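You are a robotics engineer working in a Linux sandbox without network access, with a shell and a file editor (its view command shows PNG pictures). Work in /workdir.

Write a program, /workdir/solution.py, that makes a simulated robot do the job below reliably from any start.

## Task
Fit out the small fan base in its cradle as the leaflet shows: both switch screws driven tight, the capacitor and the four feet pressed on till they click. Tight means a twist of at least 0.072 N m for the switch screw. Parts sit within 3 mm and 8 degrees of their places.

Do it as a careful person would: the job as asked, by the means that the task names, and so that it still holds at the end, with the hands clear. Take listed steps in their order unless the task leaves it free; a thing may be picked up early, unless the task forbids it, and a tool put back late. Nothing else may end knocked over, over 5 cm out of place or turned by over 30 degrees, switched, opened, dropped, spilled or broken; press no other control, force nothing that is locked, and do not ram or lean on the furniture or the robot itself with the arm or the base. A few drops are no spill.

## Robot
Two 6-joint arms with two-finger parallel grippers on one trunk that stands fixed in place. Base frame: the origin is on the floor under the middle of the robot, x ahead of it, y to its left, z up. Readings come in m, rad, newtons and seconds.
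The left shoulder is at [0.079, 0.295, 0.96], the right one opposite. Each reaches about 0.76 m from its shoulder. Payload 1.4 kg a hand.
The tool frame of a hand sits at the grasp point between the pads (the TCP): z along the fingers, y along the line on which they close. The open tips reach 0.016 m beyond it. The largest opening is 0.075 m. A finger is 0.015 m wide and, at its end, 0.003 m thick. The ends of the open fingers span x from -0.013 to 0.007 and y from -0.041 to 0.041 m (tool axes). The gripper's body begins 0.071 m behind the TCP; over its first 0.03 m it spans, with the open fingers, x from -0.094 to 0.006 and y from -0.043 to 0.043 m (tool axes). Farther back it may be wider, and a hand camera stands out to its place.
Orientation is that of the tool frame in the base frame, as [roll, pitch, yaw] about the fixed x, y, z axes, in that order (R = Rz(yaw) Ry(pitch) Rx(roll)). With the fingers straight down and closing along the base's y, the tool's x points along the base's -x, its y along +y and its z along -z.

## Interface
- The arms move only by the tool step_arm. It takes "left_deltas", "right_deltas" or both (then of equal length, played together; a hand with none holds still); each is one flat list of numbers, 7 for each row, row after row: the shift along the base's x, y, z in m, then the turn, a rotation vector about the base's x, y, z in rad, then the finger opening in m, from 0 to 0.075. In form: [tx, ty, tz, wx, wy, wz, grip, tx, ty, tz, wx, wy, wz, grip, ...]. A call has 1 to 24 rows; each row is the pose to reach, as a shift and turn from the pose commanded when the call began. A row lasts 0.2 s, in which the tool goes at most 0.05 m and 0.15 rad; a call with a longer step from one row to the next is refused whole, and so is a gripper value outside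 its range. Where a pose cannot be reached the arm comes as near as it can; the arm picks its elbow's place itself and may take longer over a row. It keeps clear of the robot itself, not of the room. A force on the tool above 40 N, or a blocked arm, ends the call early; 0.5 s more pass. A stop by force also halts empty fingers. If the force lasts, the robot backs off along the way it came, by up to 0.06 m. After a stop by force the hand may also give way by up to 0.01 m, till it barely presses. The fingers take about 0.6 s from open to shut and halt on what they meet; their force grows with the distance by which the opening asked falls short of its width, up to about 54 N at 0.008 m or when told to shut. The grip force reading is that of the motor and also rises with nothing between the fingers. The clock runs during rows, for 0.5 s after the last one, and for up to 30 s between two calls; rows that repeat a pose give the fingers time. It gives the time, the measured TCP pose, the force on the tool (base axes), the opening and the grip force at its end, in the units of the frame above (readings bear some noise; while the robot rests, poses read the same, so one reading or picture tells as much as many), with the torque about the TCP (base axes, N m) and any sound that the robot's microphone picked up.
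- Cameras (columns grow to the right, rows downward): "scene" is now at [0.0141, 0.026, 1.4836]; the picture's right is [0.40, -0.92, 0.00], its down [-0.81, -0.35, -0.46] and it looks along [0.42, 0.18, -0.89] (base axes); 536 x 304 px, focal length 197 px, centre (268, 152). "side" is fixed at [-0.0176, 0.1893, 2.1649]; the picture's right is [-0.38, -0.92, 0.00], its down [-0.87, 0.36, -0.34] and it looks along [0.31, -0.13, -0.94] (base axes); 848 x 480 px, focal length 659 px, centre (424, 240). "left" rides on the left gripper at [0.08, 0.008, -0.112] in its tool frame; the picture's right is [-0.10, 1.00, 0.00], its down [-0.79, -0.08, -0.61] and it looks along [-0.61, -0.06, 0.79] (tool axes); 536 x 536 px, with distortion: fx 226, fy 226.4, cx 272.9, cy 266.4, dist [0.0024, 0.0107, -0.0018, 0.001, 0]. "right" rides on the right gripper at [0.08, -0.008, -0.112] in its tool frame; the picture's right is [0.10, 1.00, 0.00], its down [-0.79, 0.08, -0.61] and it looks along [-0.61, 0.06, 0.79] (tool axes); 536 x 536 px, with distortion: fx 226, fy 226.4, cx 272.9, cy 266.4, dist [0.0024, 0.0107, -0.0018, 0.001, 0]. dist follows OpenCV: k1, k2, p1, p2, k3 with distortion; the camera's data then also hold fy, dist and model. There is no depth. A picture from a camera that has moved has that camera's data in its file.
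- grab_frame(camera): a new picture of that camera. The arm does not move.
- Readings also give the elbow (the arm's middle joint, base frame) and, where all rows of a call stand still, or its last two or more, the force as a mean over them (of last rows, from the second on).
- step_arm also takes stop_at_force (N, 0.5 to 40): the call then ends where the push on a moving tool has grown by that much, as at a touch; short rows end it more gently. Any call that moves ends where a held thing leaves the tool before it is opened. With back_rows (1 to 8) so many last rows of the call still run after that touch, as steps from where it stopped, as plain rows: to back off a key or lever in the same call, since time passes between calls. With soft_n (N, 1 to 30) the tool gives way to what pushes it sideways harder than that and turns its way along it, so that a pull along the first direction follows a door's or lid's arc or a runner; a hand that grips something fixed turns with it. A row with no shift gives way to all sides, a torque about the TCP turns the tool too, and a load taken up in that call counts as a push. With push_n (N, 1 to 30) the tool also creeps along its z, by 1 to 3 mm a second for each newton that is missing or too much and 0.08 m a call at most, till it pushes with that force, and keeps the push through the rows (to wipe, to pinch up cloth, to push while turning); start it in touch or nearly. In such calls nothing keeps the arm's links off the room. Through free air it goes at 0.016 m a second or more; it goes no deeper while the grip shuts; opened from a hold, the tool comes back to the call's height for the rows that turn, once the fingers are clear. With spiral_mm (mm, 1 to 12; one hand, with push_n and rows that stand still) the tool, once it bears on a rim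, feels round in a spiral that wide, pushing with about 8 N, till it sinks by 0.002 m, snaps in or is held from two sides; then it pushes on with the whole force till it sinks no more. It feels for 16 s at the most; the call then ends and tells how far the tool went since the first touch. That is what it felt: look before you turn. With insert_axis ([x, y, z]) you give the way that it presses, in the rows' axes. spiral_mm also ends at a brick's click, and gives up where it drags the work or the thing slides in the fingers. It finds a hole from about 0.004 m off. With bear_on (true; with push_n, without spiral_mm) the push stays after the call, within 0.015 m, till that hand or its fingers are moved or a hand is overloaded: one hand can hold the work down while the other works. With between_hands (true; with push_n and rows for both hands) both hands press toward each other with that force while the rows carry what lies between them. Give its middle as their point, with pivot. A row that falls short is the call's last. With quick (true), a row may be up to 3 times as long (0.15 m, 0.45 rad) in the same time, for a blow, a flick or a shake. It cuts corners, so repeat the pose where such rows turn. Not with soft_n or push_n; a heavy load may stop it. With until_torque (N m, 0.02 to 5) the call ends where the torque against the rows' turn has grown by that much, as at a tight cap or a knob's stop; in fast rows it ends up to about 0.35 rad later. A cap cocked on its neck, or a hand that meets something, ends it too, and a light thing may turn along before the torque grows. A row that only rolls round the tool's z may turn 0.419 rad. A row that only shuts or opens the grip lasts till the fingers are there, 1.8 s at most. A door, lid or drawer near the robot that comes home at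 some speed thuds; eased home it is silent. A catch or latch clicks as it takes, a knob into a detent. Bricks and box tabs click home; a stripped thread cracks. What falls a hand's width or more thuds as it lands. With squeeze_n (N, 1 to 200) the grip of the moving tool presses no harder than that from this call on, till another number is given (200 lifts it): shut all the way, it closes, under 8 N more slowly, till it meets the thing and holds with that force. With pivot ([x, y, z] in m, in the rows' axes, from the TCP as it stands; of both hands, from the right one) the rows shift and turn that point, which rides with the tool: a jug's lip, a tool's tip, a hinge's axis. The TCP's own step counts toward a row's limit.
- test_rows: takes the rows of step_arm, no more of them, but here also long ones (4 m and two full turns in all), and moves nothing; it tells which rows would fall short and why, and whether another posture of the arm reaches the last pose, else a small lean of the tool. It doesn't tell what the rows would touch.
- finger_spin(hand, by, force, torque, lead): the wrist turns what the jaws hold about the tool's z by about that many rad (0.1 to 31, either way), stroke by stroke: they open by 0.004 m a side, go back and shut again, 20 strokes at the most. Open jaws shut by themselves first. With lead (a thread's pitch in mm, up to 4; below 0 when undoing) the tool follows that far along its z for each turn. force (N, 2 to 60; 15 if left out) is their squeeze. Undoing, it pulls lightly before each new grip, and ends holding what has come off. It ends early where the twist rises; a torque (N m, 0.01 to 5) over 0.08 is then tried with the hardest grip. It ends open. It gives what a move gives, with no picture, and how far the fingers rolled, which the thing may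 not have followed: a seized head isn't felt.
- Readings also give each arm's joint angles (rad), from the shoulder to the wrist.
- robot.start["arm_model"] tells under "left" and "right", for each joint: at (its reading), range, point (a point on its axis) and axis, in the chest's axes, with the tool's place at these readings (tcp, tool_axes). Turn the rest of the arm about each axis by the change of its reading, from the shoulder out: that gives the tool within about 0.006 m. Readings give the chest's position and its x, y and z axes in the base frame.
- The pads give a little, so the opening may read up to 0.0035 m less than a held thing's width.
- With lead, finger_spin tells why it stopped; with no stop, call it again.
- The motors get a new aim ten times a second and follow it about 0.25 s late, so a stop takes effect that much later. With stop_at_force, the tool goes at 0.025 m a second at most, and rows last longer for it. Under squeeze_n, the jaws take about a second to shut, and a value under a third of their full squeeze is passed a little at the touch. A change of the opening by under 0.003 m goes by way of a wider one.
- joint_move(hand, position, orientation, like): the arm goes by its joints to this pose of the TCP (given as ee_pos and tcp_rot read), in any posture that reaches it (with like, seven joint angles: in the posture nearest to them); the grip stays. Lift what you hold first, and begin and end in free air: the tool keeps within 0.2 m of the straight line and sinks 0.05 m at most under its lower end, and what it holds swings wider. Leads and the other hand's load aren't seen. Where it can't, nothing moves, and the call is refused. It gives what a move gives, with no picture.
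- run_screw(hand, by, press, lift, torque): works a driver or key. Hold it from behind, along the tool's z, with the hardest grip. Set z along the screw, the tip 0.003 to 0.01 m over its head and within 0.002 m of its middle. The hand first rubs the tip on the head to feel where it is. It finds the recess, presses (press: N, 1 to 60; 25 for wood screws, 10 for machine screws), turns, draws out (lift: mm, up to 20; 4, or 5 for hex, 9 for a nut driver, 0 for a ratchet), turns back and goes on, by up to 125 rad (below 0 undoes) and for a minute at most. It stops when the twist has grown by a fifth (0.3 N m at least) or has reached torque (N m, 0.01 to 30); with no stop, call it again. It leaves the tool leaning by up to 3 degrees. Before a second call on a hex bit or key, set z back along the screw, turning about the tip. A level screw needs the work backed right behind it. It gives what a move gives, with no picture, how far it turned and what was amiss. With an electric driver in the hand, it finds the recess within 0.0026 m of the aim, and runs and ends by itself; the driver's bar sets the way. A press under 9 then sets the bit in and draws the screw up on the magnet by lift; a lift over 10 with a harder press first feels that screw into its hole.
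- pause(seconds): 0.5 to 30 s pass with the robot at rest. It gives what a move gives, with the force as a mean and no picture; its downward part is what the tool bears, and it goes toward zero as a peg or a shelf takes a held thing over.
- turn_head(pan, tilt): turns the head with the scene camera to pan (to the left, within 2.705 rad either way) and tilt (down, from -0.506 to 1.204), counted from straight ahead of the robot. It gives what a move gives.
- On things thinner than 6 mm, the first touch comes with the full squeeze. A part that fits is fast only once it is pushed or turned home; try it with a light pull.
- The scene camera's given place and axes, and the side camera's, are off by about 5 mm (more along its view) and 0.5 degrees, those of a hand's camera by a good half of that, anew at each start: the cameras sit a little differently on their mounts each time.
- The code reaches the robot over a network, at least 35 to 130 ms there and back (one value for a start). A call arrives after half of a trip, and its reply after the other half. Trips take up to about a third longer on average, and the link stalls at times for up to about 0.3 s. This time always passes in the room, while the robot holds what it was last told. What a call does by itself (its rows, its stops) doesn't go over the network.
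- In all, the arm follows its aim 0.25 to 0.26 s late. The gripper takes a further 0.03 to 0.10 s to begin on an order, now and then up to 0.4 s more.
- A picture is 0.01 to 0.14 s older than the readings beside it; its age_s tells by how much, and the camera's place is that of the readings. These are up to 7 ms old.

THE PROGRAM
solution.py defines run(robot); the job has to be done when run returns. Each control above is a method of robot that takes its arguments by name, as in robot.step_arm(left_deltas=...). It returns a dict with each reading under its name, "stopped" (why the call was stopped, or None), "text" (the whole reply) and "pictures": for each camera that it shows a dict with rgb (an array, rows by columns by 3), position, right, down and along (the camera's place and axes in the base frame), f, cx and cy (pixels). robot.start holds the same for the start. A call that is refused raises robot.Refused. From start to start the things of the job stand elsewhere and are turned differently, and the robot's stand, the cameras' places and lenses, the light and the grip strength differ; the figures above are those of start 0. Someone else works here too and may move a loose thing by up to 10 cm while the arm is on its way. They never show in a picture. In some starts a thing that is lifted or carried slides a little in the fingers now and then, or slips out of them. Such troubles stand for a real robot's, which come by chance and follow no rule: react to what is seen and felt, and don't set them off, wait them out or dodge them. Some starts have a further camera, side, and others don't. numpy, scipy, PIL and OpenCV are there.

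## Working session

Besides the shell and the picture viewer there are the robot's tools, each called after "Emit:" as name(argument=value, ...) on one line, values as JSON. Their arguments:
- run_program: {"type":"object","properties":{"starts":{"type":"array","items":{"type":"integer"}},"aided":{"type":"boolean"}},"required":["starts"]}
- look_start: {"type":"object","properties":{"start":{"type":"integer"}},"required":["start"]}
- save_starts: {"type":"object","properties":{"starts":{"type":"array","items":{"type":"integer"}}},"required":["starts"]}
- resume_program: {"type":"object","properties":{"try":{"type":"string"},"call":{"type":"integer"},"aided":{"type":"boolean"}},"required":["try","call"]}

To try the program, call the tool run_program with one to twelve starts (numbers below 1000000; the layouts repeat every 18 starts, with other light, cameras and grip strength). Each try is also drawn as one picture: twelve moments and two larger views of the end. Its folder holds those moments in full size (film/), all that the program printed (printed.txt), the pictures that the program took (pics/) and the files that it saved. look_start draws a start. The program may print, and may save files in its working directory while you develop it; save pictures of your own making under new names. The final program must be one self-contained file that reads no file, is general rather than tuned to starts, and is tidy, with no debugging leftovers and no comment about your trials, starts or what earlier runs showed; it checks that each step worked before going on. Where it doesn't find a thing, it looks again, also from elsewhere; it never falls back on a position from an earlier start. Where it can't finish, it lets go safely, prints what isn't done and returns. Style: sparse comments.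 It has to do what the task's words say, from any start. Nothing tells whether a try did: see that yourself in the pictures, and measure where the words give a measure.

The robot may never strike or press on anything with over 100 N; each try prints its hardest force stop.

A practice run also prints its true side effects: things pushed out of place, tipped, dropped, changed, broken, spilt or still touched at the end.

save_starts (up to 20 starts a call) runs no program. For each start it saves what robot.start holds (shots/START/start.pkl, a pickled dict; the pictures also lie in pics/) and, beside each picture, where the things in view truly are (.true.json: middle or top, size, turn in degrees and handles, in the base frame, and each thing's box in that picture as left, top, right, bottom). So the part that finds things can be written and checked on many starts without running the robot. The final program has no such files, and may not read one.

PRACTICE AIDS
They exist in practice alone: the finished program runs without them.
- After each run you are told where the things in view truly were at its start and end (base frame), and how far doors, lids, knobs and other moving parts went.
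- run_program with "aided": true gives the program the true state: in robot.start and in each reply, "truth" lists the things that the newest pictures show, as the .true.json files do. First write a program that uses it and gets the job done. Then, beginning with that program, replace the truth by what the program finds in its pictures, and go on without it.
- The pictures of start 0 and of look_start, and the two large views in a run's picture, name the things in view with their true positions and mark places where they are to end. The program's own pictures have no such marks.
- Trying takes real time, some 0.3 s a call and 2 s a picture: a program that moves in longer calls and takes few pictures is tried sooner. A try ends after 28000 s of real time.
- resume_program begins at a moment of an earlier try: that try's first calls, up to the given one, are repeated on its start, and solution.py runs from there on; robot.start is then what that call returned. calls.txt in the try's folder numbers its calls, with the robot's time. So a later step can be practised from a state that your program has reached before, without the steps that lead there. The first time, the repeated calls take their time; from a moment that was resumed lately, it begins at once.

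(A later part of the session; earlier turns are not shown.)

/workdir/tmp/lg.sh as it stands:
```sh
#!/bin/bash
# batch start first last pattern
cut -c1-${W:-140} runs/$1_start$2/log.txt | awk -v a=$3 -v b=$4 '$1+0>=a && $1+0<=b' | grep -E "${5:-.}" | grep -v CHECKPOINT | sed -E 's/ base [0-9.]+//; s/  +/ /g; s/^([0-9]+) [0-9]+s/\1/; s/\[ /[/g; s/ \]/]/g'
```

```bash
cd /workdir; cat src/handle.py | head -330
```

```text
# ---------------------------------------------------------------- taking, carrying and fitting

def nearest_turn(kind, T, like):
    """Of the poses that look the same as T the one nearest to another."""
    if kind.round:
        x = T[:3, :3].T @ like[:3, 0]
        return T @ flat(0, 0, 0, math.atan2(x[1], x[0]))
    return max((T @ turn for turn in kind.turns), key=lambda S: np.trace(S[:3, :3].T @ like[:3, :3]))


def best_fit(view, shape, starts, stiff, prior, reaches=(4, 3, 2, 1.5, 1.5)):
    return max((fit_edges(shape, T, [view], stiff, reaches, prior) for T in starts), key=lambda fit: fit.score)


def unhide(view, T):
    view.hiders = [h for h in view.hiders if h[1] is not T]


def shows(view, shape, T):
    """The share of the shape's edges that the picture could show."""
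    return len(view.visible(shape, T)) / max(1, len(shape.seen(apply(inv(T), view.T[:3, 3]))))


def presence(view, thing, T):
    """The share of the thing's outline in the picture that is filled with its colour."""
    mask = paint(view, np.zeros(view.odd.shape, np.uint8), thing.shape, T)
    y, x = np.nonzero(cv2.erode(mask, np.ones((3, 3))))
    y, x = y[::1 + len(y) // 300], x[::1 + len(y) // 300]
    ok = ~view.hidden(view.on_level(np.c_[x, y], apply(T, thing.kind.middle)[2])) if len(x) else np.zeros(0, bool)
    return np.mean((view.odd[y, x] & np.isin(view.colour[y, x], FAMILY[thing.kind.colour]))[ok]) if ok.sum() > 8 else 0.0


def refit(view, thing, prior, spread=()):
    """Fits of a lying thing from starts spread across the line of sight. Without the base in view, the camera's height is in doubt."""
    ray, doubt = unit(thing.at - view.T[:3, 3]), np.array([0.003, 0.003, 0.001 if view.share > 0.6 else 0.002])
    if thing.name == 'screw':
        glint, middle = Glint(view, thing.at, 0.009), pose(None, thing.at)
        turns = (0, -0.15, 0.15, -0.3, 0.3) if len(spread) and thing.rest == 1 else (0,)
        return [glint.match(middle @ flat(0, 0, 0, turn) @ inv(middle) @ thing.T, doubt) for turn in turns]
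    side = unit(np.cross(ray, EZ))
    up = np.cross(side, ray)
    starts = [shifted(thing.T, u * side + v * doubt ** 2 * up / (doubt ** 2 @ up ** 2)) for u, v in ((0, 0), *spread)]
    return [fit_edges(thing.shape, T, [view], lying(thing.kind, prior, 0.003, 0.1, doubt[2]), (4, 3, 2, 1.5, 1.5), prior) for T in starts]


def adopt(view, thing, T):
    """A thing on the bench stays at its height, so the rest is the hand's error."""
    sink = pose(None, EZ * (thing.at - apply(T, thing.kind.middle))[2] * (thing.name != 'plate'))
    thing.T, view.arm.fix = sink @ T, sink @ view.arm.fix


def confirm(bench, view, thing):
    """Correct the thing's pose by a close picture. False: it is not there. None: its place does not show."""
    unhide(view, thing.T)
    if shows(view, thing.shape, thing.T) < (0.25 if thing.name == 'plate' else 0.5):
        return None
    fits = refit(view, thing, thing.T, [*COMPASS[::4] * 0.0025, *COMPASS[1::2] * 0.004])
    if thing.name == 'screw':
        fit = max(fits, key=lambda fit: fit.score)
        ahead = lead(screw_ways([view], apply(fit.T, thing.kind.middle)), fit.T)
        there = fit.share > 0.5 and ahead > -12
        say('confirm screw', 'share %.2f lead %.1f base %.2f' % (fit.share, ahead, view.share), (fit.T - thing.T)[:3, 3] * 1e3, pic=(view, thing.shape, fit.T))
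    else:
        sort_colours(bench, view)
        fit, filled = max(((fit, presence(view, thing, fit.T)) for fit in fits), key=lambda f: f[0].score / max(f[0].count, 20) + f[1])
        say('confirm', thing.name, 'share %.2f presence %.2f base %.2f' % (fit.share, filled, view.share), (fit.T - thing.T)[:3, 3] * 1e3, pic=(view, thing.shape, fit.T))
        there = fit.share > 0.6 and filled > 0.2 or fit.share > 0.35 and filled > 0.55
        if there and fit.share < 0.8 and len(thing.kind.rests) > 1:
            T, at, thing.T = thing.T, thing.at, None
            there = not any(s.rest != thing.rest and math.dist(s.at, at) < 0.02 and s.score > 0.3 and s.share > fit.share + 0.15
                            for s in study(bench, view, [thing.name]))
            thing.T = T
    if there:
        adopt(view, thing, fit.T)
    return bool(there)


def leeway(R, shift, turn):
    """Weights for Arm.settle: what the tool may be off by along and about these axes (mm, mrad)."""
    return block_diag(R.T, R.T) / (np.r_[np.ones(3) * shift, np.ones(3) * turn] * 1e-3)[:, None]


def upright_axes(tool):
    """Axes with z up and y along the line on which the fingers close."""
    return flat(0, 0, 0, math.atan2(-tool[0, 1], tool[1, 1]))[:3, :3]


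def finger_room(bench, arm, tools, gap, but):
    return bench.room(arm, tools, hand_balls(round(gap / MM), arm.side), but=but, alone=True)


def way_out(bench, arm, tool, balls, but=None):
    """The direction, in the plane of the pads, in which the hand best backs off from the pose."""
    def merit(d):
        tools = np.array([shifted(tool, d * s) for s in (0.006, 0.012, 0.02, 0.03, 0.045, 0.06)])
        room = np.minimum(0.012, bench.room(arm, tools, balls, but=but, alone=True))
        return room.mean() + room.min() + 0.003 * d[2] - 0.001 * d @ tool[:3, 2] - 0.02 * np.mean(arm.reach(tools)[1] < 0)

    ways = [tool[:3, :3] @ (math.sin(a), 0, -math.cos(a)) for a in np.radians(np.arange(-90, 91, 10))]
    return max([d for d in ways if d[2] > 0.6] or [EZ], key=merit)


def back_off(bench, arm, but=None, least=0.03):
    """Leave a tight place, until there is room to travel."""
    tool = arm.tool()
    back = way_out(bench, arm, tool, arm.balls(), but)
    path = []
    for s in (0.005, 0.013, 0.02, 0.03, 0.045, 0.06, 0.08):
        q, room = arm.solve(shifted(tool, back * s))
        path.append(q if room > 0 else bench.raised(arm, arm.q, s))
        if s >= least and bench.room(arm, arm.tool(path[-1]), alone=True)[0] > 0.015:
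            break
    arm.follow(path, pace=0.5)


def take(bench, move, thing):
    """True if the hand has the thing; if not, the thing's place is known anew."""
    arm, first = move.arm, thing.T
    grip = inv(thing.T) @ move.take
    slack = next((s for s in (0.024, 0.02, 0.016, 0.012) if finger_room(bench, arm, move.take, move.width + s, thing)[0] > 0.004), move.slack)
    gap = min(move.width + slack, OPEN)
    back = way_out(bench, arm, move.take, hand_balls(round(gap / MM), arm.side), thing)
    above = max(0.006, (apply(thing.T, thing.shape.hull)[:, 2].max() + 0.004 - apply(move.take, (0, 0, 0.016))[2]) / back[2])

    def at(distance):
        return shifted(thing.T @ grip, back * distance)

    def room(*distances):
        return finger_room(bench, arm, [at(s) for s in distances], gap, thing).min()

    def watched(distance):
        view = bench.look(arm)
        unhide(view, thing.T)
        fit, seen = refit(view, thing, first)[0], shows(view, thing.shape, thing.T)
        if fit.share < 0.4 and seen > 0.5 and thing.name != 'screw':
            other = max(refit(view, thing, first, [*COMPASS[::2] * 0.003, *COMPASS[::4] * 0.006]), key=lambda fit: fit.score)
            fit = other if other.share > 0.7 else fit
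        if fit.share > 0.5 and fit.count > 12 and seen > 0.25:
            adopt(view, thing, fit.T)
        watched.dbg = (view, thing.shape, thing.T), fit.share, view.share
        return at(distance)

    stops = [0, above, above + 0.018]
    while room(stops[-1]) < 0.012 and len(stops) < 7 and arm.reach(at(stops[-1] + 0.015))[1] > 0:
        stops.append(stops[-1] + 0.015)
    thing.misses.append((arm.name, grip[:3, :3]))
    if not bench.travel(arm, arm.solve(at(stops[-1]))[0], gap):
        return False
    view = bench.look(arm)
    there = confirm(bench, view, thing)
    if there is None:
        view = bench.look_at(arm, thing.at, 0.15 + thing.shape.ball[3], show=thing.skin)
        there = view is not None and confirm(bench, view, thing)
        if there is not False:
            if not bench.travel(arm, arm.solve(at(stops[-1]))[0]):
                return False
            bench.look(arm)
    if there is False:
        recover(bench, thing, thing.at, [view] if view else [])
        return False
    if arm.reach(at(0))[1] < 0 or room(0) < move.room - 0.002:
        say('grip no longer fits')
        thing.misses.pop()
        return False
    axes, n = upright_axes(move.take), len(arm.dbg)
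    for near, far in reversed(list(zip(stops, stops[1:]))):
        tight = min(room(near, (near + far) / 2) + 0.002, 1 if near else slack / 2) / MM
        if tight < 7 and arm.reach(at(far))[1] > 0:
            arm.settle(lambda: watched(far), leeway(axes, (max(1.2, tight / 2.5), max(1.0, tight / 3.5), 4), 30), tries=6)
        arm.follow([arm.solve(at(s))[0] for s in ((near + far) / 2, near + 0.001)], pace=0.3)
    off = arm.settle(lambda: watched(0), leeway(axes, np.array([1.3, 1.0, 1]) * thing.kind.ease, (35, 70, 40)), tries=10)
    slip = untwist(inv(at(0)) @ arm.tool())
    if off < 3 + move.rough:
        arm.fingers(0)
    say('take', thing.name, arm.name, 'q2 %.2f slack %.0f room %.0f off %.1f n %d' % (arm.q[2], slack * 1e3, tight, off, len(arm.dbg) - n), slip * 1e3,
        'gap %.1f of %.1f' % (arm.gap * 1e3, move.width * 1e3), 'share %.2f base %.2f' % watched.dbg[1:], pic=watched.dbg[0])
    if not (0.003 if move.rough else move.width - 0.005) < arm.gap < move.width + 0.002:
        arm.fingers(gap)
        arm.follow([arm.solve(at(s))[0] for s in stops[1:]], pace=0.4)
        return False
    thing.held, thing.T, thing.width, arm.load = inv(move.G @ twist(slip * (1, 0, 1, 0, 1, 0))), None, min(move.width, arm.gap + 0.003), thing
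    thing.misses.pop()
    back_off(bench, arm)
    thing.gripped = arm.q, thing.held
    if move.rough:
        gauge_pinched(bench.look(arm))
    elif not gauge(bench.look(arm)) and not thing.doubted:
        move.put, move.rough, thing.doubted = None, True, True
    return True


def in_hand(thing, shifts, turns):
    """How firmly the pads fix the held thing's pose, for fit_edges: the ways it may shift and how far it may turn, in the tool's axes."""
    loose = block_diag(np.eye(3) * 0.0003 ** 2 + sum(np.outer(s, s) for s in shifts), np.diag(np.square(turns)))
    A = adjoint(pose(None, (0, 0, -0.01)) @ thing.held)
    stiff = A.T @ np.linalg.inv(loose) @ A
    stiff[5, 5] += 1e6 * thing.kind.round
    return stiff


def gauge(view):
    """See how the hand holds what it has taken. Along the line of sight, the grip itself tells more than the picture."""
    thing, P = view.arm.load, view.load
    unhide(view, P)
    across = unit(np.cross(EY, thing.held[:3, 3] - view.arm.lens[:3, 3]))
    shifts, doubt = ((0,), 0.0005) if thing.name == 'screw' else ((0, -2, 2, -4, 4), 0.0015)
    starts = [view.tool @ shifted(thing.held, across * s * MM) for s in shifts]
    stiff = in_hand(thing, (across * doubt, EY * 0.0005), (0.02, 0.008 + 0.3 * thing.shape.ball[3] * (not thing.kind.round), 0.02 + 0.2 * thing.kind.round))
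    fit = best_fit(view, thing.shape, starts, stiff, P, (2, 1.5, 1.5) if thing.name == 'screw' else (4, 3, 2, 1.5, 1.5))
    say('gauge', 'share %.2f n %d base %.2f' % (fit.share, fit.count, view.share), untwist(inv(view.tool) @ fit.T @ inv(thing.held)) * 1e3, pic=(view, thing.shape, fit.T))
    if fit.share < 0.55:
        pivot, stiff = pose(None, apply(thing.held, thing.kind.middle)), in_hand(thing, (EX * 0.002, EZ * 0.002), (0.02, 0.15, 0.05))
        starts = [view.tool @ pivot @ pose(rot(EY * a)) @ inv(pivot) @ thing.held for a in (-0.9, -0.6, -0.3, 0.3, 0.6, 0.9)]
        other = best_fit(view, thing.shape, starts, stiff, None, (5, 4, 3, 2, 1.5, 1.5))
        say(' regauge', 'share %.2f n %d' % (other.share, other.count), untwist(inv(view.tool) @ other.T @ inv(thing.held)) * 1e3)
        fit = other if other.share > max(0.65, fit.share + 0.25) else fit
    if fit.share > 0.45:
        thing.held = inv(view.tool) @ fit.T
    return fit.share > 0.45


def gauge_pinched(view):
    """A nipped thing has either stayed as it lay or turned to lie flat between the pads."""
    thing, pivot = view.arm.load, pose(None, (0, 0, 0.012))
    unhide(view, view.load)
    y = thing.held[1, :3]
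    axis = thing.held[:3, :3] @ unit(y * ((1, 1, 0) if thing.kind.round and abs(y[2]) < 0.7 else abs(y) == abs(y).max()))
    turn = unit(np.cross(axis, EY)) * math.acos(min(1, axis[1]))
    starts = [pivot @ pose(rot(turn * s)) @ inv(pivot) @ thing.held for s in (1, 0.5, 0)]
    stiff = in_hand(thing, np.eye(3) * 0.0015, (0.08, 0.08, 0.08))
    fit = max((fit_edges(thing.shape, view.tool @ T, [view], stiff, (5, 4, 3, 2, 1.5, 1.5)) for T in starts), key=lambda fit: fit.score)
    say('gauge pinched', 'share %.2f n %d' % (fit.share, fit.count), 'turn', turn * 1e3, untwist(inv(view.tool) @ fit.T @ inv(thing.held)) * 1e3, pic=(view, thing.shape, fit.T))
    thing.held = inv(view.tool) @ fit.T if fit.share > 0.45 else starts[0]


def watch_load(view):
    """Follow the load if it has clearly slid or swung in the pads."""
    thing, P = view.arm.load, view.load
    unhide(view, P)
    still = fit_edges(thing.shape, P, [view], [1e-4] * 3 + [2e-3] * 3, (1.5, 1.5))
    if still.count > 40 and still.share < 0.7:
        down, pivot = -unit(view.tool[2, :3] * (1, 0, 1)), pose(None, (0, 0, 0.01))
        starts = [shifted(thing.held, down * s * MM) for s in (0, -3, 3, -6, 6)]
        starts += [pivot @ pose(rot(EY * a * min(0.15, 0.004 / thing.shape.ball[3]))) @ inv(pivot) @ thing.held for a in (-1, 1, -2, 2)]
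        stiff = in_hand(thing, (down * 0.0025, EX * 0.0008, EZ * 0.0008), (0.02, 0.08, 0.02))
        fit = best_fit(view, thing.shape, [view.tool @ T for T in starts], stiff, P)
        if fit.share > max(0.75, still.share + 0.3):
            say('SLID', 'share %.2f was %.2f n %d' % (fit.share, still.share, fit.count), untwist(inv(view.tool) @ fit.T @ inv(thing.held)) * 1e3, pic=(view, thing.shape, fit.T))
            thing.held = inv(view.tool) @ fit.T
    return view


def release(bench, arm):
    thing = arm.load
    arm.shake([arm.q], [0.6] * 2)
    thing.T, thing.held, arm.load = arm.tool() @ thing.held, None, None
    slack = next((s for s in (0.016, 0.012, 0.008) if finger_room(bench, arm, arm.tool(), thing.width + s, thing)[0] > 0.0015), 0.005)
    arm.fingers(thing.width + slack)
    back_off(bench, arm, thing)


def set_down(bench, arm, goal, rest):
    thing = arm.load

    def tool(height=0.0):
        return shifted(goal, EZ * height) @ inv(thing.held)

    if not bench.travel(arm, arm.solve(tool(0.025))[0]):
        return False
    arm.follow([arm.solve(tool(0.006))[0]], pace=0.3)
    watch_load(bench.look(arm))
    arm.settle(lambda: tool(0.004), leeway(np.eye(3), (4, 4, 2), (20, 20, 60)), tries=6)
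    for _ in range(3):
        before = arm.tool()[2, 3]
        arm.dip(0.005)
        bears = before - arm.tool()[2, 3] < 0.002
        if bears and before < tool(0.005)[2, 3]:
            break
    off = (arm.tool() - tool())[:3, 3]
    if np.linalg.norm(off[:2]) > 0.015 or off[2] > (0.02 if bears else 0.008):
        say('not set down', off * 1e3)
        back_off(bench, arm)
        return False
    release(bench, arm)
    thing.T, thing.rest = shifted(goal, off * (1, 1, 0)), rest
    say('set down', off * 1e3, thing.at, tru(thing.name.split()[-1], thing.at))
    return True


def aim(arm, goal, tip, hover, shift, lean, spin, tries):
    """Hold the tool so that lowering it by the shoulder brings it to the goal; tip is the point that counts."""
    lever = arm.tool()[:3, :3] @ tip
    moved = np.block([[np.eye(3), np.cross(lever, np.eye(3))], [np.zeros((3, 3)), np.eye(3)]])
    arc = moved @ arm.chain.jacobian(arm.q)[:, 1]
    along = np.eye(6) - np.outer(arc / arc[2] * (1, 1, 0, 1, 1, 1), np.eye(6)[2])
    return arm.settle(goal, leeway(np.eye(3), (shift, shift, 2), (lean, lean, spin)) @ along @ moved, np.eye(6)[2] * hover / 0.002, tries)


def press(arm, tip, forces):
    """Push down harder and harder; True at a click."""
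    before = arm.clicks
    for force in forces:
        arm.dip(0.001, force, tip)
        say(' push', force, arm.clicks - before)
        if arm.clicks > before:
            return True
    return False


class Fitting:
    """Brings the thing that an arm holds into its seat, which it may be let go above by drop. It is lowered on an arc,
    which passes over the seat's middle at the level. ASIDES: where to try in turn, along and across the line of sight."""
    ASIDES = [(0, 0), (1.1, 0), (-1.1, 0), (0.5, 0.9), (2.3, -0.4), (0, 0), (-0.5, -0.9), (1.5, 0.4), (-2.3, 0.4), (3.3, 0), (1, -1.4), (-1, 1.4), (-3.3, 0)]

    def __init__(self, bench, arm, seat, goal, drop):
        self.bench, self.arm, self.thing, self.seat, self.goal, self.drop = bench, arm, arm.load, seat, goal, drop
        self.aside, self.touches, self.level = np.zeros(3), 0, seat.depth - 0.0015 * (seat.name == 'screw')

    def tool(self, height):
        return shifted(self.goal, EZ * height + self.aside) @ inv(self.thing.held)

    def at(self, height):
        return self.arm.solve(self.tool(height))[0]

    @property
    def error(self):
        return (self.arm.tool() @ self.thing.held - self.goal)[:3, 3]
```

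```bash
cd /workdir; cat src/handle.py | tail -n +331
```

```text
    @property
    def tip(self):
        return self.thing.held[:3, 3]

    def see(self, tag=None):
        self.view = watch_load(self.bench.look(self.arm))
        if tag:
            say(tag, untwist(inv(self.goal) @ self.arm.tool() @ self.thing.held)[3:] * 1e3, 'xyz', self.error * 1e3, 'base %.2f' % self.view.share,
                tru_in(self.bench, self.thing, self.goal), pic=(self.view, self.thing.shape, self.arm.tool() @ self.thing.held) if tag == ' stuck' else None)
        return self.error[2]

    def watched(self, height):
        self.see()
        return self.tool(height)

    def learn(self):
        """The camera tells little about the distance to the thing; the height at which it bears beside its seat does."""
        ray = unit(self.tip - self.arm.lens[:3, 3])
        loose = np.outer(ray, ray) * (4 if self.thing.kind.round else 2) / (1 + 4 * self.touches) + np.diag([0.1, 0, 0.1])
        up = self.arm.tool()[2, :3]
        self.thing.held = shifted(self.thing.held, loose @ up / (up @ loose @ up + 0.3) * np.clip(self.seat.depth - self.error[2], -0.005, 0.005))
        self.touches += 1

    def lift(self):
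        self.arm.follow([self.at(h) for h in np.linspace(self.error[2], self.seat.depth + 0.005, 3)[1:]], pace=0.3)

    def feel(self):
        """Set a stem down beside its hole on purpose, to learn where its end is."""
        arm, seat, side = self.arm, self.seat, upright_axes(self.tool(0))[:, 1] * 0.004
        self.aside = max((side, -side), key=lambda d: self.bench.room(arm, shifted(self.tool(seat.depth), d), arm.balls()[:-len(self.thing.shape.skin)], alone=True)[0])
        aim(arm, lambda: self.watched(seat.depth), self.tip, 0.004, 1.0, 30, 90, 5)
        height = self.error[2]
        for depth in (height - seat.depth + 0.001, 0.003, 0.003):
            arm.dip(depth)
            before, height = height, self.see(' feel')
            if before - height < 0.0008:
                self.touches = 0
                self.learn()
                break
        self.lift()
        self.aside = np.zeros(3)

    def enter(self):
        arm, seat, size = self.arm, self.seat, self.thing.shape.ball[3]
        n = len(arm.dbg)
        hover = seat.depth + 0.0035 - self.level
        off = aim(arm, lambda: self.watched(self.level), self.tip, hover, seat.fine, min(30, 1.2 / size), 90 if self.thing.kind.round else min(25, 0.6 / size), 8)
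        say(' aim %.1f n %d q2 %.2f' % (off, len(arm.dbg) - n, arm.q[2]), self.error * 1e3, 'aside', self.aside[:2] * 1e3)
        if off > 3:
            return False
        low = max(seat.depth - 0.006, self.drop - 0.001, -0.002)
        arm.dip(self.error[2] - low)
        height = self.see(' dip')
        if height > seat.depth + 0.002:
            arm.dip(height - low, 1.5, self.tip)
            height = self.see(' dip again')
        level = height
        for turn, force in enumerate(np.array([2.5, 4, 6]) * seat.push):
            if height < self.drop + seat.near or turn and height > seat.depth - 0.002:
                break
            arm.shake([arm.q, self.at(max(self.drop - 0.001, height - 0.005))], [0.9] * 4, -EZ * force, self.tip)
            height = self.see(' shaken')
        if height < self.drop + seat.near:
            return True
        self.see(' stuck')
        if abs(height - level) < 0.0015 and level > seat.depth - (0.0015 if self.touches else 0.003):
            self.learn()
        self.level = (self.level + np.clip(height, seat.depth - 0.005, seat.depth)) / 2
        return False

    def press(self):
        """True if the part is as good as home; a slanting finger may bear on something just before the click."""
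        return press(self.arm, self.tip, (6, 10, 14)) or self.see(' no click') < 0.003

    def come_over(self):
        arm, seat = self.arm, self.seat
        heights = seat.depth + np.array([0.02, 0.03, 0.045, 0.06])
        high = next((h for h in heights if self.bench.room(arm, self.tool(h), alone=True)[0] > 0.012), heights[-1])
        if not self.bench.travel(arm, self.bench.raised(arm, self.at(seat.depth), high - seat.depth)):
            return False
        self.see()
        if self.bench.room(arm, self.tool(seat.depth + 0.008), alone=True)[0] < 0.006:
            arm.settle(lambda: self.watched(high), leeway(np.eye(3), (1.5, 1.5, 6), 30), tries=4)
        arm.follow([self.at(h) for h in np.linspace(high, seat.depth + 0.006, 4)[1:]], pace=0.3)
        return True

    def run(self):
        arm, seat, clicks = self.arm, self.seat, self.arm.clicks
        for attempt, (along, across) in enumerate(self.ASIDES):
            if attempt == 5:
                back_off(self.bench, arm)
                posture, held = self.thing.gripped
                if self.bench.travel(arm, posture):
                    last, self.thing.held = self.thing.held, held
                    if not gauge(self.bench.look(arm)):
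                        self.thing.held = last
            if attempt in (0, 5):
                self.aside = np.zeros(3)
                if not self.come_over():
                    return False
                if self.thing.kind.round:
                    self.feel()
            sight = unit(self.tool(0)[:3, :3] @ (self.tip - arm.lens[:3, 3]) * (1, 1, 0))
            self.aside = (sight * along + np.cross(EZ, sight) * across) * MM * (1 if self.thing.kind.round else 0.7)
            entered = self.enter()
            if (arm.clicks > clicks or entered and self.press()) if seat.clicks else entered:
                say('IN', self.thing.name, 'attempt', attempt)
                return True
            self.lift()
        back_off(self.bench, arm)
        return False


def push_home(bench, thing, forces):
    """Press on the thing's top with the tips of the shut fingers. True at a click."""
    top, G = EZ * thing.shape.hull[:, 2].max(), []
    for yaw, lean in itertools.product(np.arange(0, 2 * math.pi / len(thing.kind.turns), math.pi / 12), np.radians(np.arange(-50, 51, 10))):
        R = rot(EZ * yaw) @ rot(EY * lean) @ DOWN
        G.append(pose(R, top - R @ (0.00575 if R[2, 0] < -0.01 else -0.0043 if R[2, 0] > 0.01 else 0.0007, 0, 0.016)))
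    options = [(arm, *grip_costs(bench, arm, thing, thing.T, 0, (np.array(G), np.zeros(len(G))))) for arm in bench.arms]
    arm, cost, tools = min(options, key=lambda o: o[1].min())
    if not np.isfinite(cost.min()):
        return False
    tool = tools[cost.argmin()]
    tip = apply(inv(tool) @ thing.T, top)
    say('push home', thing.name, arm.name, 'cost %.1f tilt %.0f' % (cost.min(), math.degrees(math.acos(min(1, -tool[2, 2])))))

    def watched():
        bench.look(arm)
        return tool

    bench.park(arm.partner)
    if not bench.travel(arm, bench.raised(arm, arm.solve(tool)[0], 0.03), 0):
        return False
    arm.follow([arm.solve(shifted(watched(), EZ * 0.01))[0]], pace=0.3)
    clicks = arm.clicks
    if aim(arm, watched, tip, 0.007, 1.3, 50, 150, 5) < 3:
        arm.dip((arm.tool() - tool)[2, 3] + 0.001)
        if arm.clicks == clicks:
            press(arm, tip, forces)
        say(' pushed', (arm.tool() - watched())[:3, 3] * 1e3, arm.clicks - clicks)
    back_off(bench, arm, thing)
    return arm.clicks > clicks


def sits(view, thing):
    """Whether the picture shows the thing down in its seat. A shiny screw's height does not show; it has been felt."""
    unhide(view, thing.T)
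    stiff = [0.0006, 0.0006, 0.004, 0.04, 0.04, 0.001 if thing.kind.round else 0.03]
    fit = best_fit(view, thing.shape, [shifted(thing.T, EZ * h * MM) for h in (0, 3, 6, 9, 12)], stiff, thing.T)
    say('check', thing.name, 'share %.2f n %d base %.2f' % (fit.share, fit.count, view.share), untwist(inv(thing.T) @ fit.T) * 1e3, tru_in(None, thing, thing.T), pic=(view, thing.shape, fit.T))
    low = (fit.T - thing.T)[2, 3] < 0.0025 and fit.T[2, 2] > math.cos(0.09)
    return fit.share > 0.6 and fit.count > 20 and (low or thing.name == 'screw')


def near_seat(views, thing):
    """The pose of a thing that has stayed on or near its seat, by these pictures together; None if it does not show there."""
    lean, pivot = min(0.45, 0.008 / thing.shape.ball[3]), pose(None, thing.kind.middle)
    ways = [(np.zeros(2), np.zeros(2))] + [(d * 0.003, d[::-1] * (-s, s)) for d in COMPASS[::2] for s in (0, lean)]
    starts = [thing.T @ pivot @ pose(rot((*turn, 0)), (*shift, h * MM)) @ inv(pivot) for shift, turn in ways for h in (0, 5, 10)]
    stiff = [0.003, 0.003, 0.005, 0.2, 0.2, 0.001 if thing.kind.round else 0.15]
    fit = max((fit_edges(thing.shape, T, views, stiff, (4, 3, 2, 1.5, 1.5)) for T in starts), key=lambda fit: fit.score)
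    say('near seat', thing.name, 'share %.2f n %d' % (fit.share, fit.count), untwist(inv(thing.T) @ fit.T) * 1e3, pic=[(view, thing.shape, fit.T) for view in views])
    return fit.T if fit.share > 0.55 and fit.count > 20 * len(views) else None


def check_seat(bench, arm, thing):
    """True if the thing sits. One that stands proud is pushed down; one that lies amiss is found anew."""
    if sits(bench.look(arm), thing):
        return True
    seat, at = thing.T, thing.at
    for last in (False, True):
        views = []
        for spin in (None, 1.1, -1.1):
            view = glance(bench, at, 0.14 + thing.shape.ball[3], show=thing.skin, spin=spin) if len(views) < 2 else None
            if view is not None:
                if sits(view, thing):
                    return True
                views.append(view)
        T = near_seat(views, thing) if views else None
        if T is None:
            try:
                recover(bench, thing, at, views)
            except Missing:
                thing.T = seat
            return math.dist(thing.at, at) < 0.002
        shift, turn = apply(T, thing.kind.middle) - at, np.linalg.norm(rotvec(T[:3, :3] @ seat[:3, :3].T))
        if np.linalg.norm(shift) < 0.0025 and turn < 0.1 or thing.name == 'screw' and np.linalg.norm(shift[:2]) < 0.0045:
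            return True
        if last or thing.name == 'screw' or np.linalg.norm(shift[:2]) > 0.003 or turn > 0.2:
            thing.T, thing.rest = T, 0
            return False
        push_home(bench, thing, (3, 6))


def insert(bench, arm, seat):
    thing, clicks = arm.load, arm.clicks
    cost, tools, drop = seat_costs(bench, arm, thing, seat, (inv(thing.held)[None], np.array([thing.width])), -0.003)
    if not np.isfinite(cost[0]):
        say('held badly')
        return False
    goal = shifted(tools[0] @ thing.held, -EZ * drop[0])
    if not Fitting(bench, arm, seat, goal, drop[0]).run():
        return False
    release(bench, arm)
    thing.T, seat.thing = nearest_turn(thing.kind, bench.base @ seat.T, goal), thing
    if seat.clicks:
        seat.fast = arm.clicks > clicks or any(push_home(bench, thing, (6, 10, 14, 18)) for _ in range(2))
    thing.fitted = seat.fast or check_seat(bench, arm, thing)
    return thing.fitted


def put_aside(bench, arm):
    """Lay the load down wherever the hand can, at need tilted as it is held. True if it is known how it lies then."""
    thing, options = arm.load, []
    bench.park(arm.partner)
    grips = inv(thing.held)[None], np.array([thing.width])
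    rests = list(enumerate(thing.kind.rests + [thing.kind.resting((arm.tool() @ thing.held)[:3, :3])]))[thing.name == 'driver':]
    for index, T in spare_places(bench, thing, rests):
        cost, tools = grip_costs(bench, arm, thing, T, 0.009, grips, -0.001)
        options.append((cost[0] + 3 * (index > 0) + 12 * (index == rests[-1][0]), tools[0], index))
    for cost, tool, index in sorted(options, key=lambda o: o[0])[:12:3]:
        if np.isfinite(cost) and set_down(bench, arm, tool @ thing.held, index):
            return index < rests[-1][0]
    raise Trouble('there is no place to lay down the ' + thing.name)


def carry_out(bench, thing, move, seat=None):
    """Make the move and cope with what goes amiss. True if the thing has been taken."""
    arm = move.arm
    say('move', thing.name, arm.name, 'cost %.1f' % move.cost, 'tilt %.0f' % math.degrees(math.acos(min(1, -move.take[2, 2]))), move.rest, move.drop, 'rough' * move.rough)
    bench.park(arm.partner)
    try:
        if not take(bench, move, thing):
            return False
        if move.put is not None and move.rest is None:
            seat.done = insert(bench, arm, seat)
        elif move.put is not None and arm.reach(move.put @ inv(move.G) @ inv(thing.held))[1] > 0:
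            set_down(bench, arm, move.put @ inv(move.G), move.rest)
        if arm.load and (not put_aside(bench, arm) or move.rough):
            recover(bench, thing, thing.at)
    except Dropped:
        look_for_dropped(bench, arm)
    except Missing:
        return False
    return True


def look_for_dropped(bench, arm):
    say('DROPPED')
    thing, near = arm.load, arm.tool()[:3, 3]
    thing.held = arm.load = None
    back_off(bench, arm)
    with contextlib.suppress(Missing):
        recover(bench, thing, near)


def fit_part(bench, seat):
    for _ in range(10):
        bench.mind_time()
        seek_lost(bench, [seat])
        carry_out(bench, *choose(bench, seat), seat)
        if seat.done:
            return
    raise Trouble('the %s does not go in' % seat.name)


def bring_feet_round(bench):
    """Fetch the feet that the hands could no longer get at once the plate is on."""
    ghosts = [Thing(seat.name, bench.base @ seat.T, 0) for seat in SEATS if seat.name in ('plate', 'foot')]
    for foot in [t for t in bench.things if t.name == 'foot']:
        for _ in range(4):
            seek_lost(bench, SEATS[12:])
            for arm in bench.arms:
                arm.fix = np.eye(4)
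            bench.things += ghosts
            cost = min(grip_costs(bench, arm, foot, foot.T, 0.009)[0].min() for arm in bench.arms)
            del bench.things[-len(ghosts):]
            move = any_move(bench, foot) if cost > 6 else None
            if move is None or move.cost > cost - 1.5 or carry_out(bench, foot, move):
                break
```

```bash
cd /workdir; cat src/kinds.py; sed -n 1,124p src/parts.py | grep -n -i -E "key" ; ls runs/035_start139/dbg_* | head -20; cat tmp/mont.py | head -30
```

```text
# ---------------------------------------------------------------- how the parts look, lie and can be held

BENCH, MAT, GREY, RED, YELLOW, BLUE, GREEN, WOOD, TEAL = range(9)
# log(red / green) and log(blue / green) of each colour, less those of the bench top
HUES = np.array([[0, 0], [-0.3, 0.09], [-0.085, 0.17], [0.6, 0.2], [0.08, -0.6], [-0.4, 0.65], [-0.45, -0.22], [0.18, -0.1], [-0.8, 0.32]])


class Kind:
    """holds: (middle, closing axis, width, half the size of the faces held, cost). turns: how many turns about z leave it the same."""

    def __init__(self, shape, colour, shade, turns, holds=(), depths=(), tips=()):
        self.shape, self.colour, self.shade, self.holds, self.depths = shape, colour, shade, holds, depths
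        self.turns = np.array([flat(0, 0, 0, 2 * math.pi * k / turns) for k in range(turns)])
        self.round, self.mass, self.ease, self.steepest = turns > 4, 0.0, 1.4, 1.0
        self.middle = (shape.hull.max(0) + shape.hull.min(0)) / 2
        self.rests = [self.resting(rot(np.radians(tip))) for tip in ((0, 0, 0), *tips)]
        self.blob, self.give = shape.hull[ConvexHull(shape.hull).vertices], np.array([1.0, 0.015])

    def off_shade(self, shade):
        return max(0, abs(shade - self.shade) - 0.22) if self.colour == GREY else 0

    def yaws(self, rest, step):
        return np.arange(0, 2 * math.pi / (len(self.turns) if abs(rest[2, 2]) > 0.99 else 1) - 1e-6, step)

    def resting(self, R):
        at = R @ self.middle
        return pose(R, (-at[0], -at[1], -(self.shape.hull @ R[2]).min()))

    def grips(self):
        """The tool's poses in the part's frame, with the width held and a cost."""
        found, grid = [], np.array([(u, v) for u in np.linspace(-1, 1, 9) for v in np.linspace(-1, 1, 9)])
        for point, axis, width, size, cost in self.holds:
            balls, hand = hand_balls(round(width + 2), 0), hand_shape(round(width + 2))
            up = EZ if axis[2] == 0 else EY
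            along = np.cross(axis, up)
            face = grid * size @ np.array([along, up])
            for angle in np.radians(np.arange(0, 360, 6)):
                z = rot(axis * angle) @ -up
                R = np.c_[np.cross(axis, z), axis, z]
                for aside, depth in ((a, d) for a in (-3, 0.7, 4) for d in self.depths):
                    at = np.array([aside - max(depth, 0) / 3, 0, 16 - depth])
                    inside = pad_overlap((face @ R + at)[:, ::2])
                    G = pose(R, (np.array(point) - R @ at) * MM)
                    if inside.max() > 1.9 and (self.shape.depth(apply(G, balls[:, :3])) - balls[:, 3]).min() > 0.0005 \
                            and hand.depth(apply(inv(G), self.shape.skin)).min() > 0:
                        offset = np.average(face @ along, weights=inside.clip(0))
                        found.append((G, width * MM, cost + 2.5 * max(0, 1 - inside.max() / 5.5) ** 2 + (offset / 6) ** 2))
        return [np.array(column) for column in zip(*found)]


def flat_holds(point, width, size):
    return [(point, EZ * k, width, size, 1) for k in (-1, 1)]


SIDES = [(90, 0, 0), (0, 90, 0), (180, 0, 0)]
KEY = key_shape()
KEY_HOLDS = [((0, 0, 20.2), EY, 11.7, (6.8, 5.7), 0), ((0, 0, 20.2), EX, 13.7, (5.8, 5.7), 0),
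             ((0, 0, 7), EY, 16.2, (10, 5.5), 1), ((0, 0, 7), EX, 20.2, (8, 5.5), 1)]
KEY_TIPS = [(83, 0, 0), (105, 0, 0), (0, 83, 0), (0, 109, 0), (180, 0, 0)]
KINDS = {name + ' key': Kind(KEY, colour, 0, 2, KEY_HOLDS, (-3, -1, 1, 3), KEY_TIPS)
         for name, colour in (('red', RED), ('white', GREY), ('yellow', YELLOW), ('blue', BLUE))}
KINDS.update({
    'switch': Kind(SWITCH, GREY, -0.7, 2, [((0, y, 8), EX, 27.3, (9, 7.6), abs(y) / 40) for y in (0, -19, 19, -38, 38)]
                   + flat_holds((8, 0, 7.8), 15.6, (5, 15)), (-2, 1, 4), [(0, 90, 0), (0, 155, 0)]),
    'screw': Kind(SCREW, GREY, -0.15, 24, [((0, 0, 13.2), EY, 9, (0, 1.1), 0)], (1, 2, 3.5, 5), [(0, 80, 0), (0, 180, 0)]),
    'capacitor': Kind(capacitor_shape(), GREY, 0.1, 2, [((0, 0, 14.5), EX, 24, (15, 0), 0), ((0, 0, 16), EY, 42, (7, 8), 0)],
                      (-2, 1, 4, 6), [(0, 102, 0)]),
    'terminal': Kind(terminal_shape(), GREEN, 0, 2, [((0, 0, 7), EY, 32, (5.7, 6.8), 0), ((0, 0, 7), EX, 15.9, (13.8, 6.8), 0)]
                     + flat_holds((0, 0, 7.4), 14.8, (5, 13)), (-3, 0, 3), SIDES),
    'weight': Kind(weight_shape(), GREY, -0.6, 2, [((0, 0, 9), EY, 44, (12.8, 9), 0), ((0, 0, 9), EX, 34, (17.8, 9), 0)]
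                   + flat_holds((0, 0, 9), 18, (17, 22)), (-5, -2, 2), SIDES[:2]),
    'grommet': Kind(grommet_shape(), GREY, -1.1, 2, [((0, 0, 7.3), EX, 13.3, (11, 7.3), 0), ((0, 0, 7.3), EY, 22, (6.6, 7.3), 0)]
                    + flat_holds((0, 0, 7.3), 14.6, (6.6, 11)), (-4, -2, 0, 3), SIDES),
    'plate': Kind(plate_shape(), GREY, -0.7, 2, [((0, 0, 7.8), EX, 14, (24, 4.6), 0), ((0, 0, 7.8), EY, 48, (7, 4.6), 0.3)], (-2, -0.5, 1, 2.5)),
    'foot': Kind(FOOT, GREY, -0.2, 24, [((0, 0, 16.2), EY, 20, (0, 4.7), 0)], (-2, -0.5, 1, 2.5, 6), [(0, 58.7, 0), (0, 90, 0), (0, 180, 0)]),
    'driver': Kind(DRIVER, YELLOW, 0, 24, [((0, 0, z), EY, 23, (0, 12), 0) for z in (115, 95)], (12,), [(0, 96, 0)]),
    'parts block': Kind(PARTS_BLOCK, WOOD, 0, 2),
    'tool block': Kind(TOOL_BLOCK, WOOD, 0, 4),
})
KINDS['driver'].blob, KINDS['driver'].give = DRIVER.hull[DRIVER.hull[:, 2] > 0.059], np.array([1.0, 0.04])
KINDS['driver'].rests[0][2, 3] = 0.006
KINDS['plate'].rests[0][2, 3], KINDS['plate'].give = 0.010, np.array([4.0, 0.08])
NUMBER = {'screw': 2, 'foot': 4}
KINDS['screw'].steepest = 0.8
KINDS['screw'].ease, KINDS['foot'].ease, KINDS['plate'].ease = 0.9, 1.1, 1.1
37:def key_shape():
runs/035_start139/dbg_0080_0.jpg
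runs/035_start139/dbg_0090_0.jpg
runs/035_start139/dbg_0092_0.jpg
runs/035_start139/dbg_0118_0.jpg
runs/035_start139/dbg_0120_0.jpg
runs/035_start139/dbg_0144_0.jpg
runs/035_start139/dbg_0156_0.jpg
runs/035_start139/dbg_0158_0.jpg
runs/035_start139/dbg_0185_0.jpg
runs/035_start139/dbg_0210_0.jpg
runs/035_start139/dbg_0237_0.jpg
runs/035_start139/dbg_0264_0.jpg
runs/035_start139/dbg_0283_0.jpg
runs/035_start139/dbg_0288_0.jpg
runs/035_start139/dbg_0327_0.jpg
runs/035_start139/dbg_0344_0.jpg
runs/035_start139/dbg_0363_0.jpg
runs/035_start139/dbg_0390_0.jpg
runs/035_start139/dbg_0405_0.jpg
runs/035_start139/dbg_0438_0.jpg
import sys,cv2,numpy as np,glob
ims=[]
for a in sys.argv[2:]:
    s,c=a.split(':')
    for f in sorted(glob.glob(f'/workdir/runs/{sys.argv[1]}_start{s}/dbg_{int(c):04d}_*.jpg')):
        im=cv2.imread(f);cv2.putText(im,s,(3,290),0,0.5,(0,255,255),1);ims.append(im)
n=min(4,len(ims))
while len(ims)%n: ims.append(ims[0]*0)
cv2.imwrite('/workdir/tmp/v.png',np.vstack([np.hstack(ims[i:i+n]) for i in range(0,len(ims),n)]))
```

```bash
cd /workdir; W=170 tmp/lg.sh 035 139 3090 3900 "move|take|IN |set down|EXC|STEP|stuck|GIVEN|check" | awk '{ if ($2=="stuck") {n++; last=$0} else { if (n) print "  (" n " stuck) " last; n=0; print } }' | head -60; W=170 tmp/lg.sh 035 139 140 3000 "move|take|IN |set down|EXC|STEP|GIVEN|check" | head -50
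```

```text
  (10 stuck) 3290 stuck [14. 3.2 0.9] xyz [1.2 -2.7 10.4] TRUE [7, 2, 12] tilt 0
3301 set down [-2.4 1.2 -1.] [0.44 0.12 0.75] [([0.45, 0.122, 0.753], -90.0, 0)]
3301 move red key left cost 2.0 tilt 18 None 0.0013333333333333333 
3318 take red key left q2 1.75 slack 24 room 12 off 0.5 n 5 [-0.2 0.1 0.4 -5.8 -19. -4.6] gap 12.9 of 13.7 share 0.79
  (6 stuck) 3494 stuck [26.4 13.6 0.1] xyz [3.2 -1.4 10.8] TRUE [8, 5, 12] tilt 3
3530 IN red key attempt 8
3534 check red key share 0.90 n 99 [-0. 0. 0.3 -11.9 -11. -0.9] TRUE [6, 5, 0] tilt 0
3534 STEP 2
3534 move white key left cost 1.4 tilt 18 None 0.0 
3549 take white key left q2 1.66 slack 24 room 12 off 0.8 n 4 [0.6 -0.1 -1. -10.1 -3.1 6.6] gap 10.8 of 11.7 share 0.59
3569 IN white key attempt 0
3573 check white key share 0.99 n 87 [0. -0.1 0.6 -14.2 -14.2 -15.1] TRUE [5, 6, 0] tilt 0
3573 STEP 3
3573 move yellow key left cost 2.1 tilt 31 None 0.0 
3585 take yellow key left q2 1.00 slack 24 room 12 off 0.9 n 3 [-0.8 0.8 -0.6 4. -0.7 8.4] gap 10.8 of 11.7 share 0.47
  (1 stuck) 3604 stuck [1.9 1.3 -1.9] xyz [-0.6 -0.2 10.9] TRUE [3, 6, 12] tilt 1
3616 IN yellow key attempt 1
3620 check yellow key share 0.94 n 32 [-0. -0.2 0.9 -1.3 -21.6 -9.6] TRUE [7, 6, 0] tilt 0
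3620 STEP 4
3620 move blue key left cost 4.9 tilt 36 None 0.0 
3628 take blue key left q2 1.68 slack 24 room 8 off 0.9 n 1 [-0.4 0.6 -0.8 -16. -0.6 -0.5] gap 12.7 of 13.7 share 0.71
3675 IN blue key attempt 1
3679 check blue key share 0.95 n 82 [-0.4 -0.2 0.2 -23.9 6.3 6.5] TRUE [6, 6, 0] tilt 0
3679 STEP 5
3679 move switch left cost 3.3 tilt 6 0 0.0 
3690 take switch left q2 1.85 slack 24 room 11 off 0.5 n 2 [0.6 0.1 -0.6 1.3 -6.5 -1.2] gap 26.8 of 27.3 share 0.93
3701 set down [-2.9 1. 1.] [0.45 0.03 0.75] [([0.46, 0.031, 0.751], -29.0, 0)]
3719 take switch right q2 1.16 slack 9 room 4 off 0.8 n 4 [-0.1 0.3 0.9 8.8 -0.6 -5.8] gap 27.0 of 27.3 share 0.84
3755 set down [-1.4 -2.5 -1.2] [0.42 -0.2 0.75] [([0.431, -0.194, 0.751], -60.0, 0)]
3755 STEP 6
3755 move switch left cost 3.8 tilt 36 None 0.0005 
3781 take switch left q2 0.89 slack 9 room 4 off 0.7 n 8 [0.1 0.2 1. 1.5 5. -2.1] gap 26.8 of 27.3 share 0.83
3797 IN switch attempt 0
3801 check switch share 0.97 n 211 [-0.4 0.1 0.7 -5.9 2.2 0.4] TRUE [6, 6, 0] tilt 0
3801 STEP 7
3801 EXC the screw is out of reach
3801 EXC the screw is out of reach
3801 EXC the screw is out of reach
3801 EXC the screw is out of reach
3801 GIVEN UP
3801 STEP 8
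3801 move screw right cost 3.8 tilt 42 None 0.0 
3820 take screw right q2 1.22 slack 24 room 11 off 0.5 n 5 [0.2 -0.2 -0.5 4.4 7.9 -1.6] gap 7.8 of 9.0 share 0.97
  (2 stuck) 3875 stuck [-0.3 -14.9 9.2] xyz [2. 1.6 7.3] TRUE [9, 8, 7] tilt 1
3893 IN screw attempt 2
3897 check screw share 1.00 n 13 [0. 0.1 0.8 -3.4 -0.1 0.] TRUE [6, 5, 0] tilt 0
142 set down [-2. 3.4 0.4] [0.43 0.27 0.75] [([0.436, 0.274, 0.751], 90.0, 0)]
142 STEP 1
142 move red key left cost 2.0 tilt 18 None 0.0013333333333333333 
156 take red key left q2 1.20 slack 24 room 12 off 0.7 n 4 [1. -0.3 -0.5 -2.5 -3.3 0.2] gap 12.9 of 13.7 share 0.79
449 set down [-2.2 -1.8 1.] [0.44 0.11 0.75] [([0.45, 0.12, 0.753], -90.0, 0)]
449 move red key left cost 2.0 tilt 18 None 0.0013333333333333333 
467 take red key left q2 1.10 slack 24 room 12 off 0.6 n 6 [0.5 0.2 -0.5 -9.1 0.8 -5.1] gap 13.1 of 13.7 share 0.80
741 set down [-0.6 1.4 0.8] [0.44 0.12 0.75] [([0.451, 0.122, 0.753], -90.0, 0)]
741 move red key left cost 2.0 tilt 18 None 0.0013333333333333333 
753 take red key left q2 1.09 slack 24 room 12 off 0.9 n 3 [-0.1 -0.5 1.1 4. 2.8 -3.2] gap 12.9 of 13.7 share 0.78
1038 set down [-0.6 1. 1.3] [0.44 0.12 0.75] [([0.451, 0.12, 0.753], -90.0, 0)]
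1038 move red key left cost 2.0 tilt 18 None 0.0013333333333333333 
1055 take red key left q2 1.75 slack 24 room 12 off 0.4 n 5 [0.6 -0.2 0.2 0.8 -0.4 -1.8] gap 12.9 of 13.7 share 0.80
1300 set down [-0.73 0.54 -0.59] [0.44 0.12 0.75] [([0.451, 0.124, 0.753], 90.0, 0)]
1300 move red key left cost 2.0 tilt 18 None 0.0013333333333333333 
1309 take red key left q2 1.75 slack 24 room 12 off 0.7 n 1 [0.2 0.6 0.7 0.3 -8.9 5.7] gap 12.9 of 13.7 share 0.79
1555 set down [-1.1 -0.8 1.3] [0.44 0.12 0.75] [([0.451, 0.12, 0.753], -90.0, 0)]
1555 move red key left cost 2.0 tilt 18 None 0.0013333333333333333 
1564 take red key left q2 1.74 slack 24 room 12 off 0.9 n 1 [0.2 -0.9 0.6 -6.6 3.6 -17.7] gap 12.9 of 13.7 share 0.80
1851 set down [-0.1 -1.3 2.3] [0.44 0.12 0.75] [([0.452, 0.119, 0.753], 90.0, 0)]
1851 move red key left cost 2.0 tilt 18 None 0.0013333333333333333 
1867 take red key left q2 1.08 slack 24 room 12 off 0.8 n 5 [0.5 0.4 0.1 -11.7 10.3 26.9] gap 12.9 of 13.7 share 0.87
2149 set down [-0.9 -0.4 1.4] [0.44 0.12 0.75] [([0.45, 0.12, 0.753], 90.0, 0)]
2149 move red key left cost 2.0 tilt 18 None 0.0013333333333333333 
2165 take red key left q2 1.10 slack 24 room 12 off 0.9 n 5 [-0.4 1.1 -0.5 -8.3 -16.5 3.1] gap 12.9 of 13.7 share 0.81
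2416 set down [-2.2 -0.3 0.6] [0.44 0.12 0.75] [([0.45, 0.121, 0.753], 90.0, 0)]
2416 move red key left cost 2.0 tilt 18 None 0.0013333333333333333 
2426 take red key left q2 1.10 slack 24 room 12 off 0.9 n 2 [-0.1 0. 1.1 -12.3 9.2 7.8] gap 12.9 of 13.7 share 0.78
2693 set down [-0.47 -0.95 0.76] [0.44 0.12 0.75] [([0.451, 0.122, 0.753], 90.0, 0)]
2693 move red key left cost 2.0 tilt 18 None 0.0013333333333333333 
2707 take red key left q2 1.12 slack 24 room 12 off 0.6 n 4 [-0.3 0.4 -0.3 -14.1 -14.2 4.1] gap 12.9 of 13.7 share 0.80
2982 set down [-1.2 0.1 -0.3] [0.44 0.12 0.75] [([0.451, 0.121, 0.753], 90.0, 0)]
2982 EXC the red key does not go in
2982 move red key left cost 2.0 tilt 18 None 0.0013333333333333333 
```

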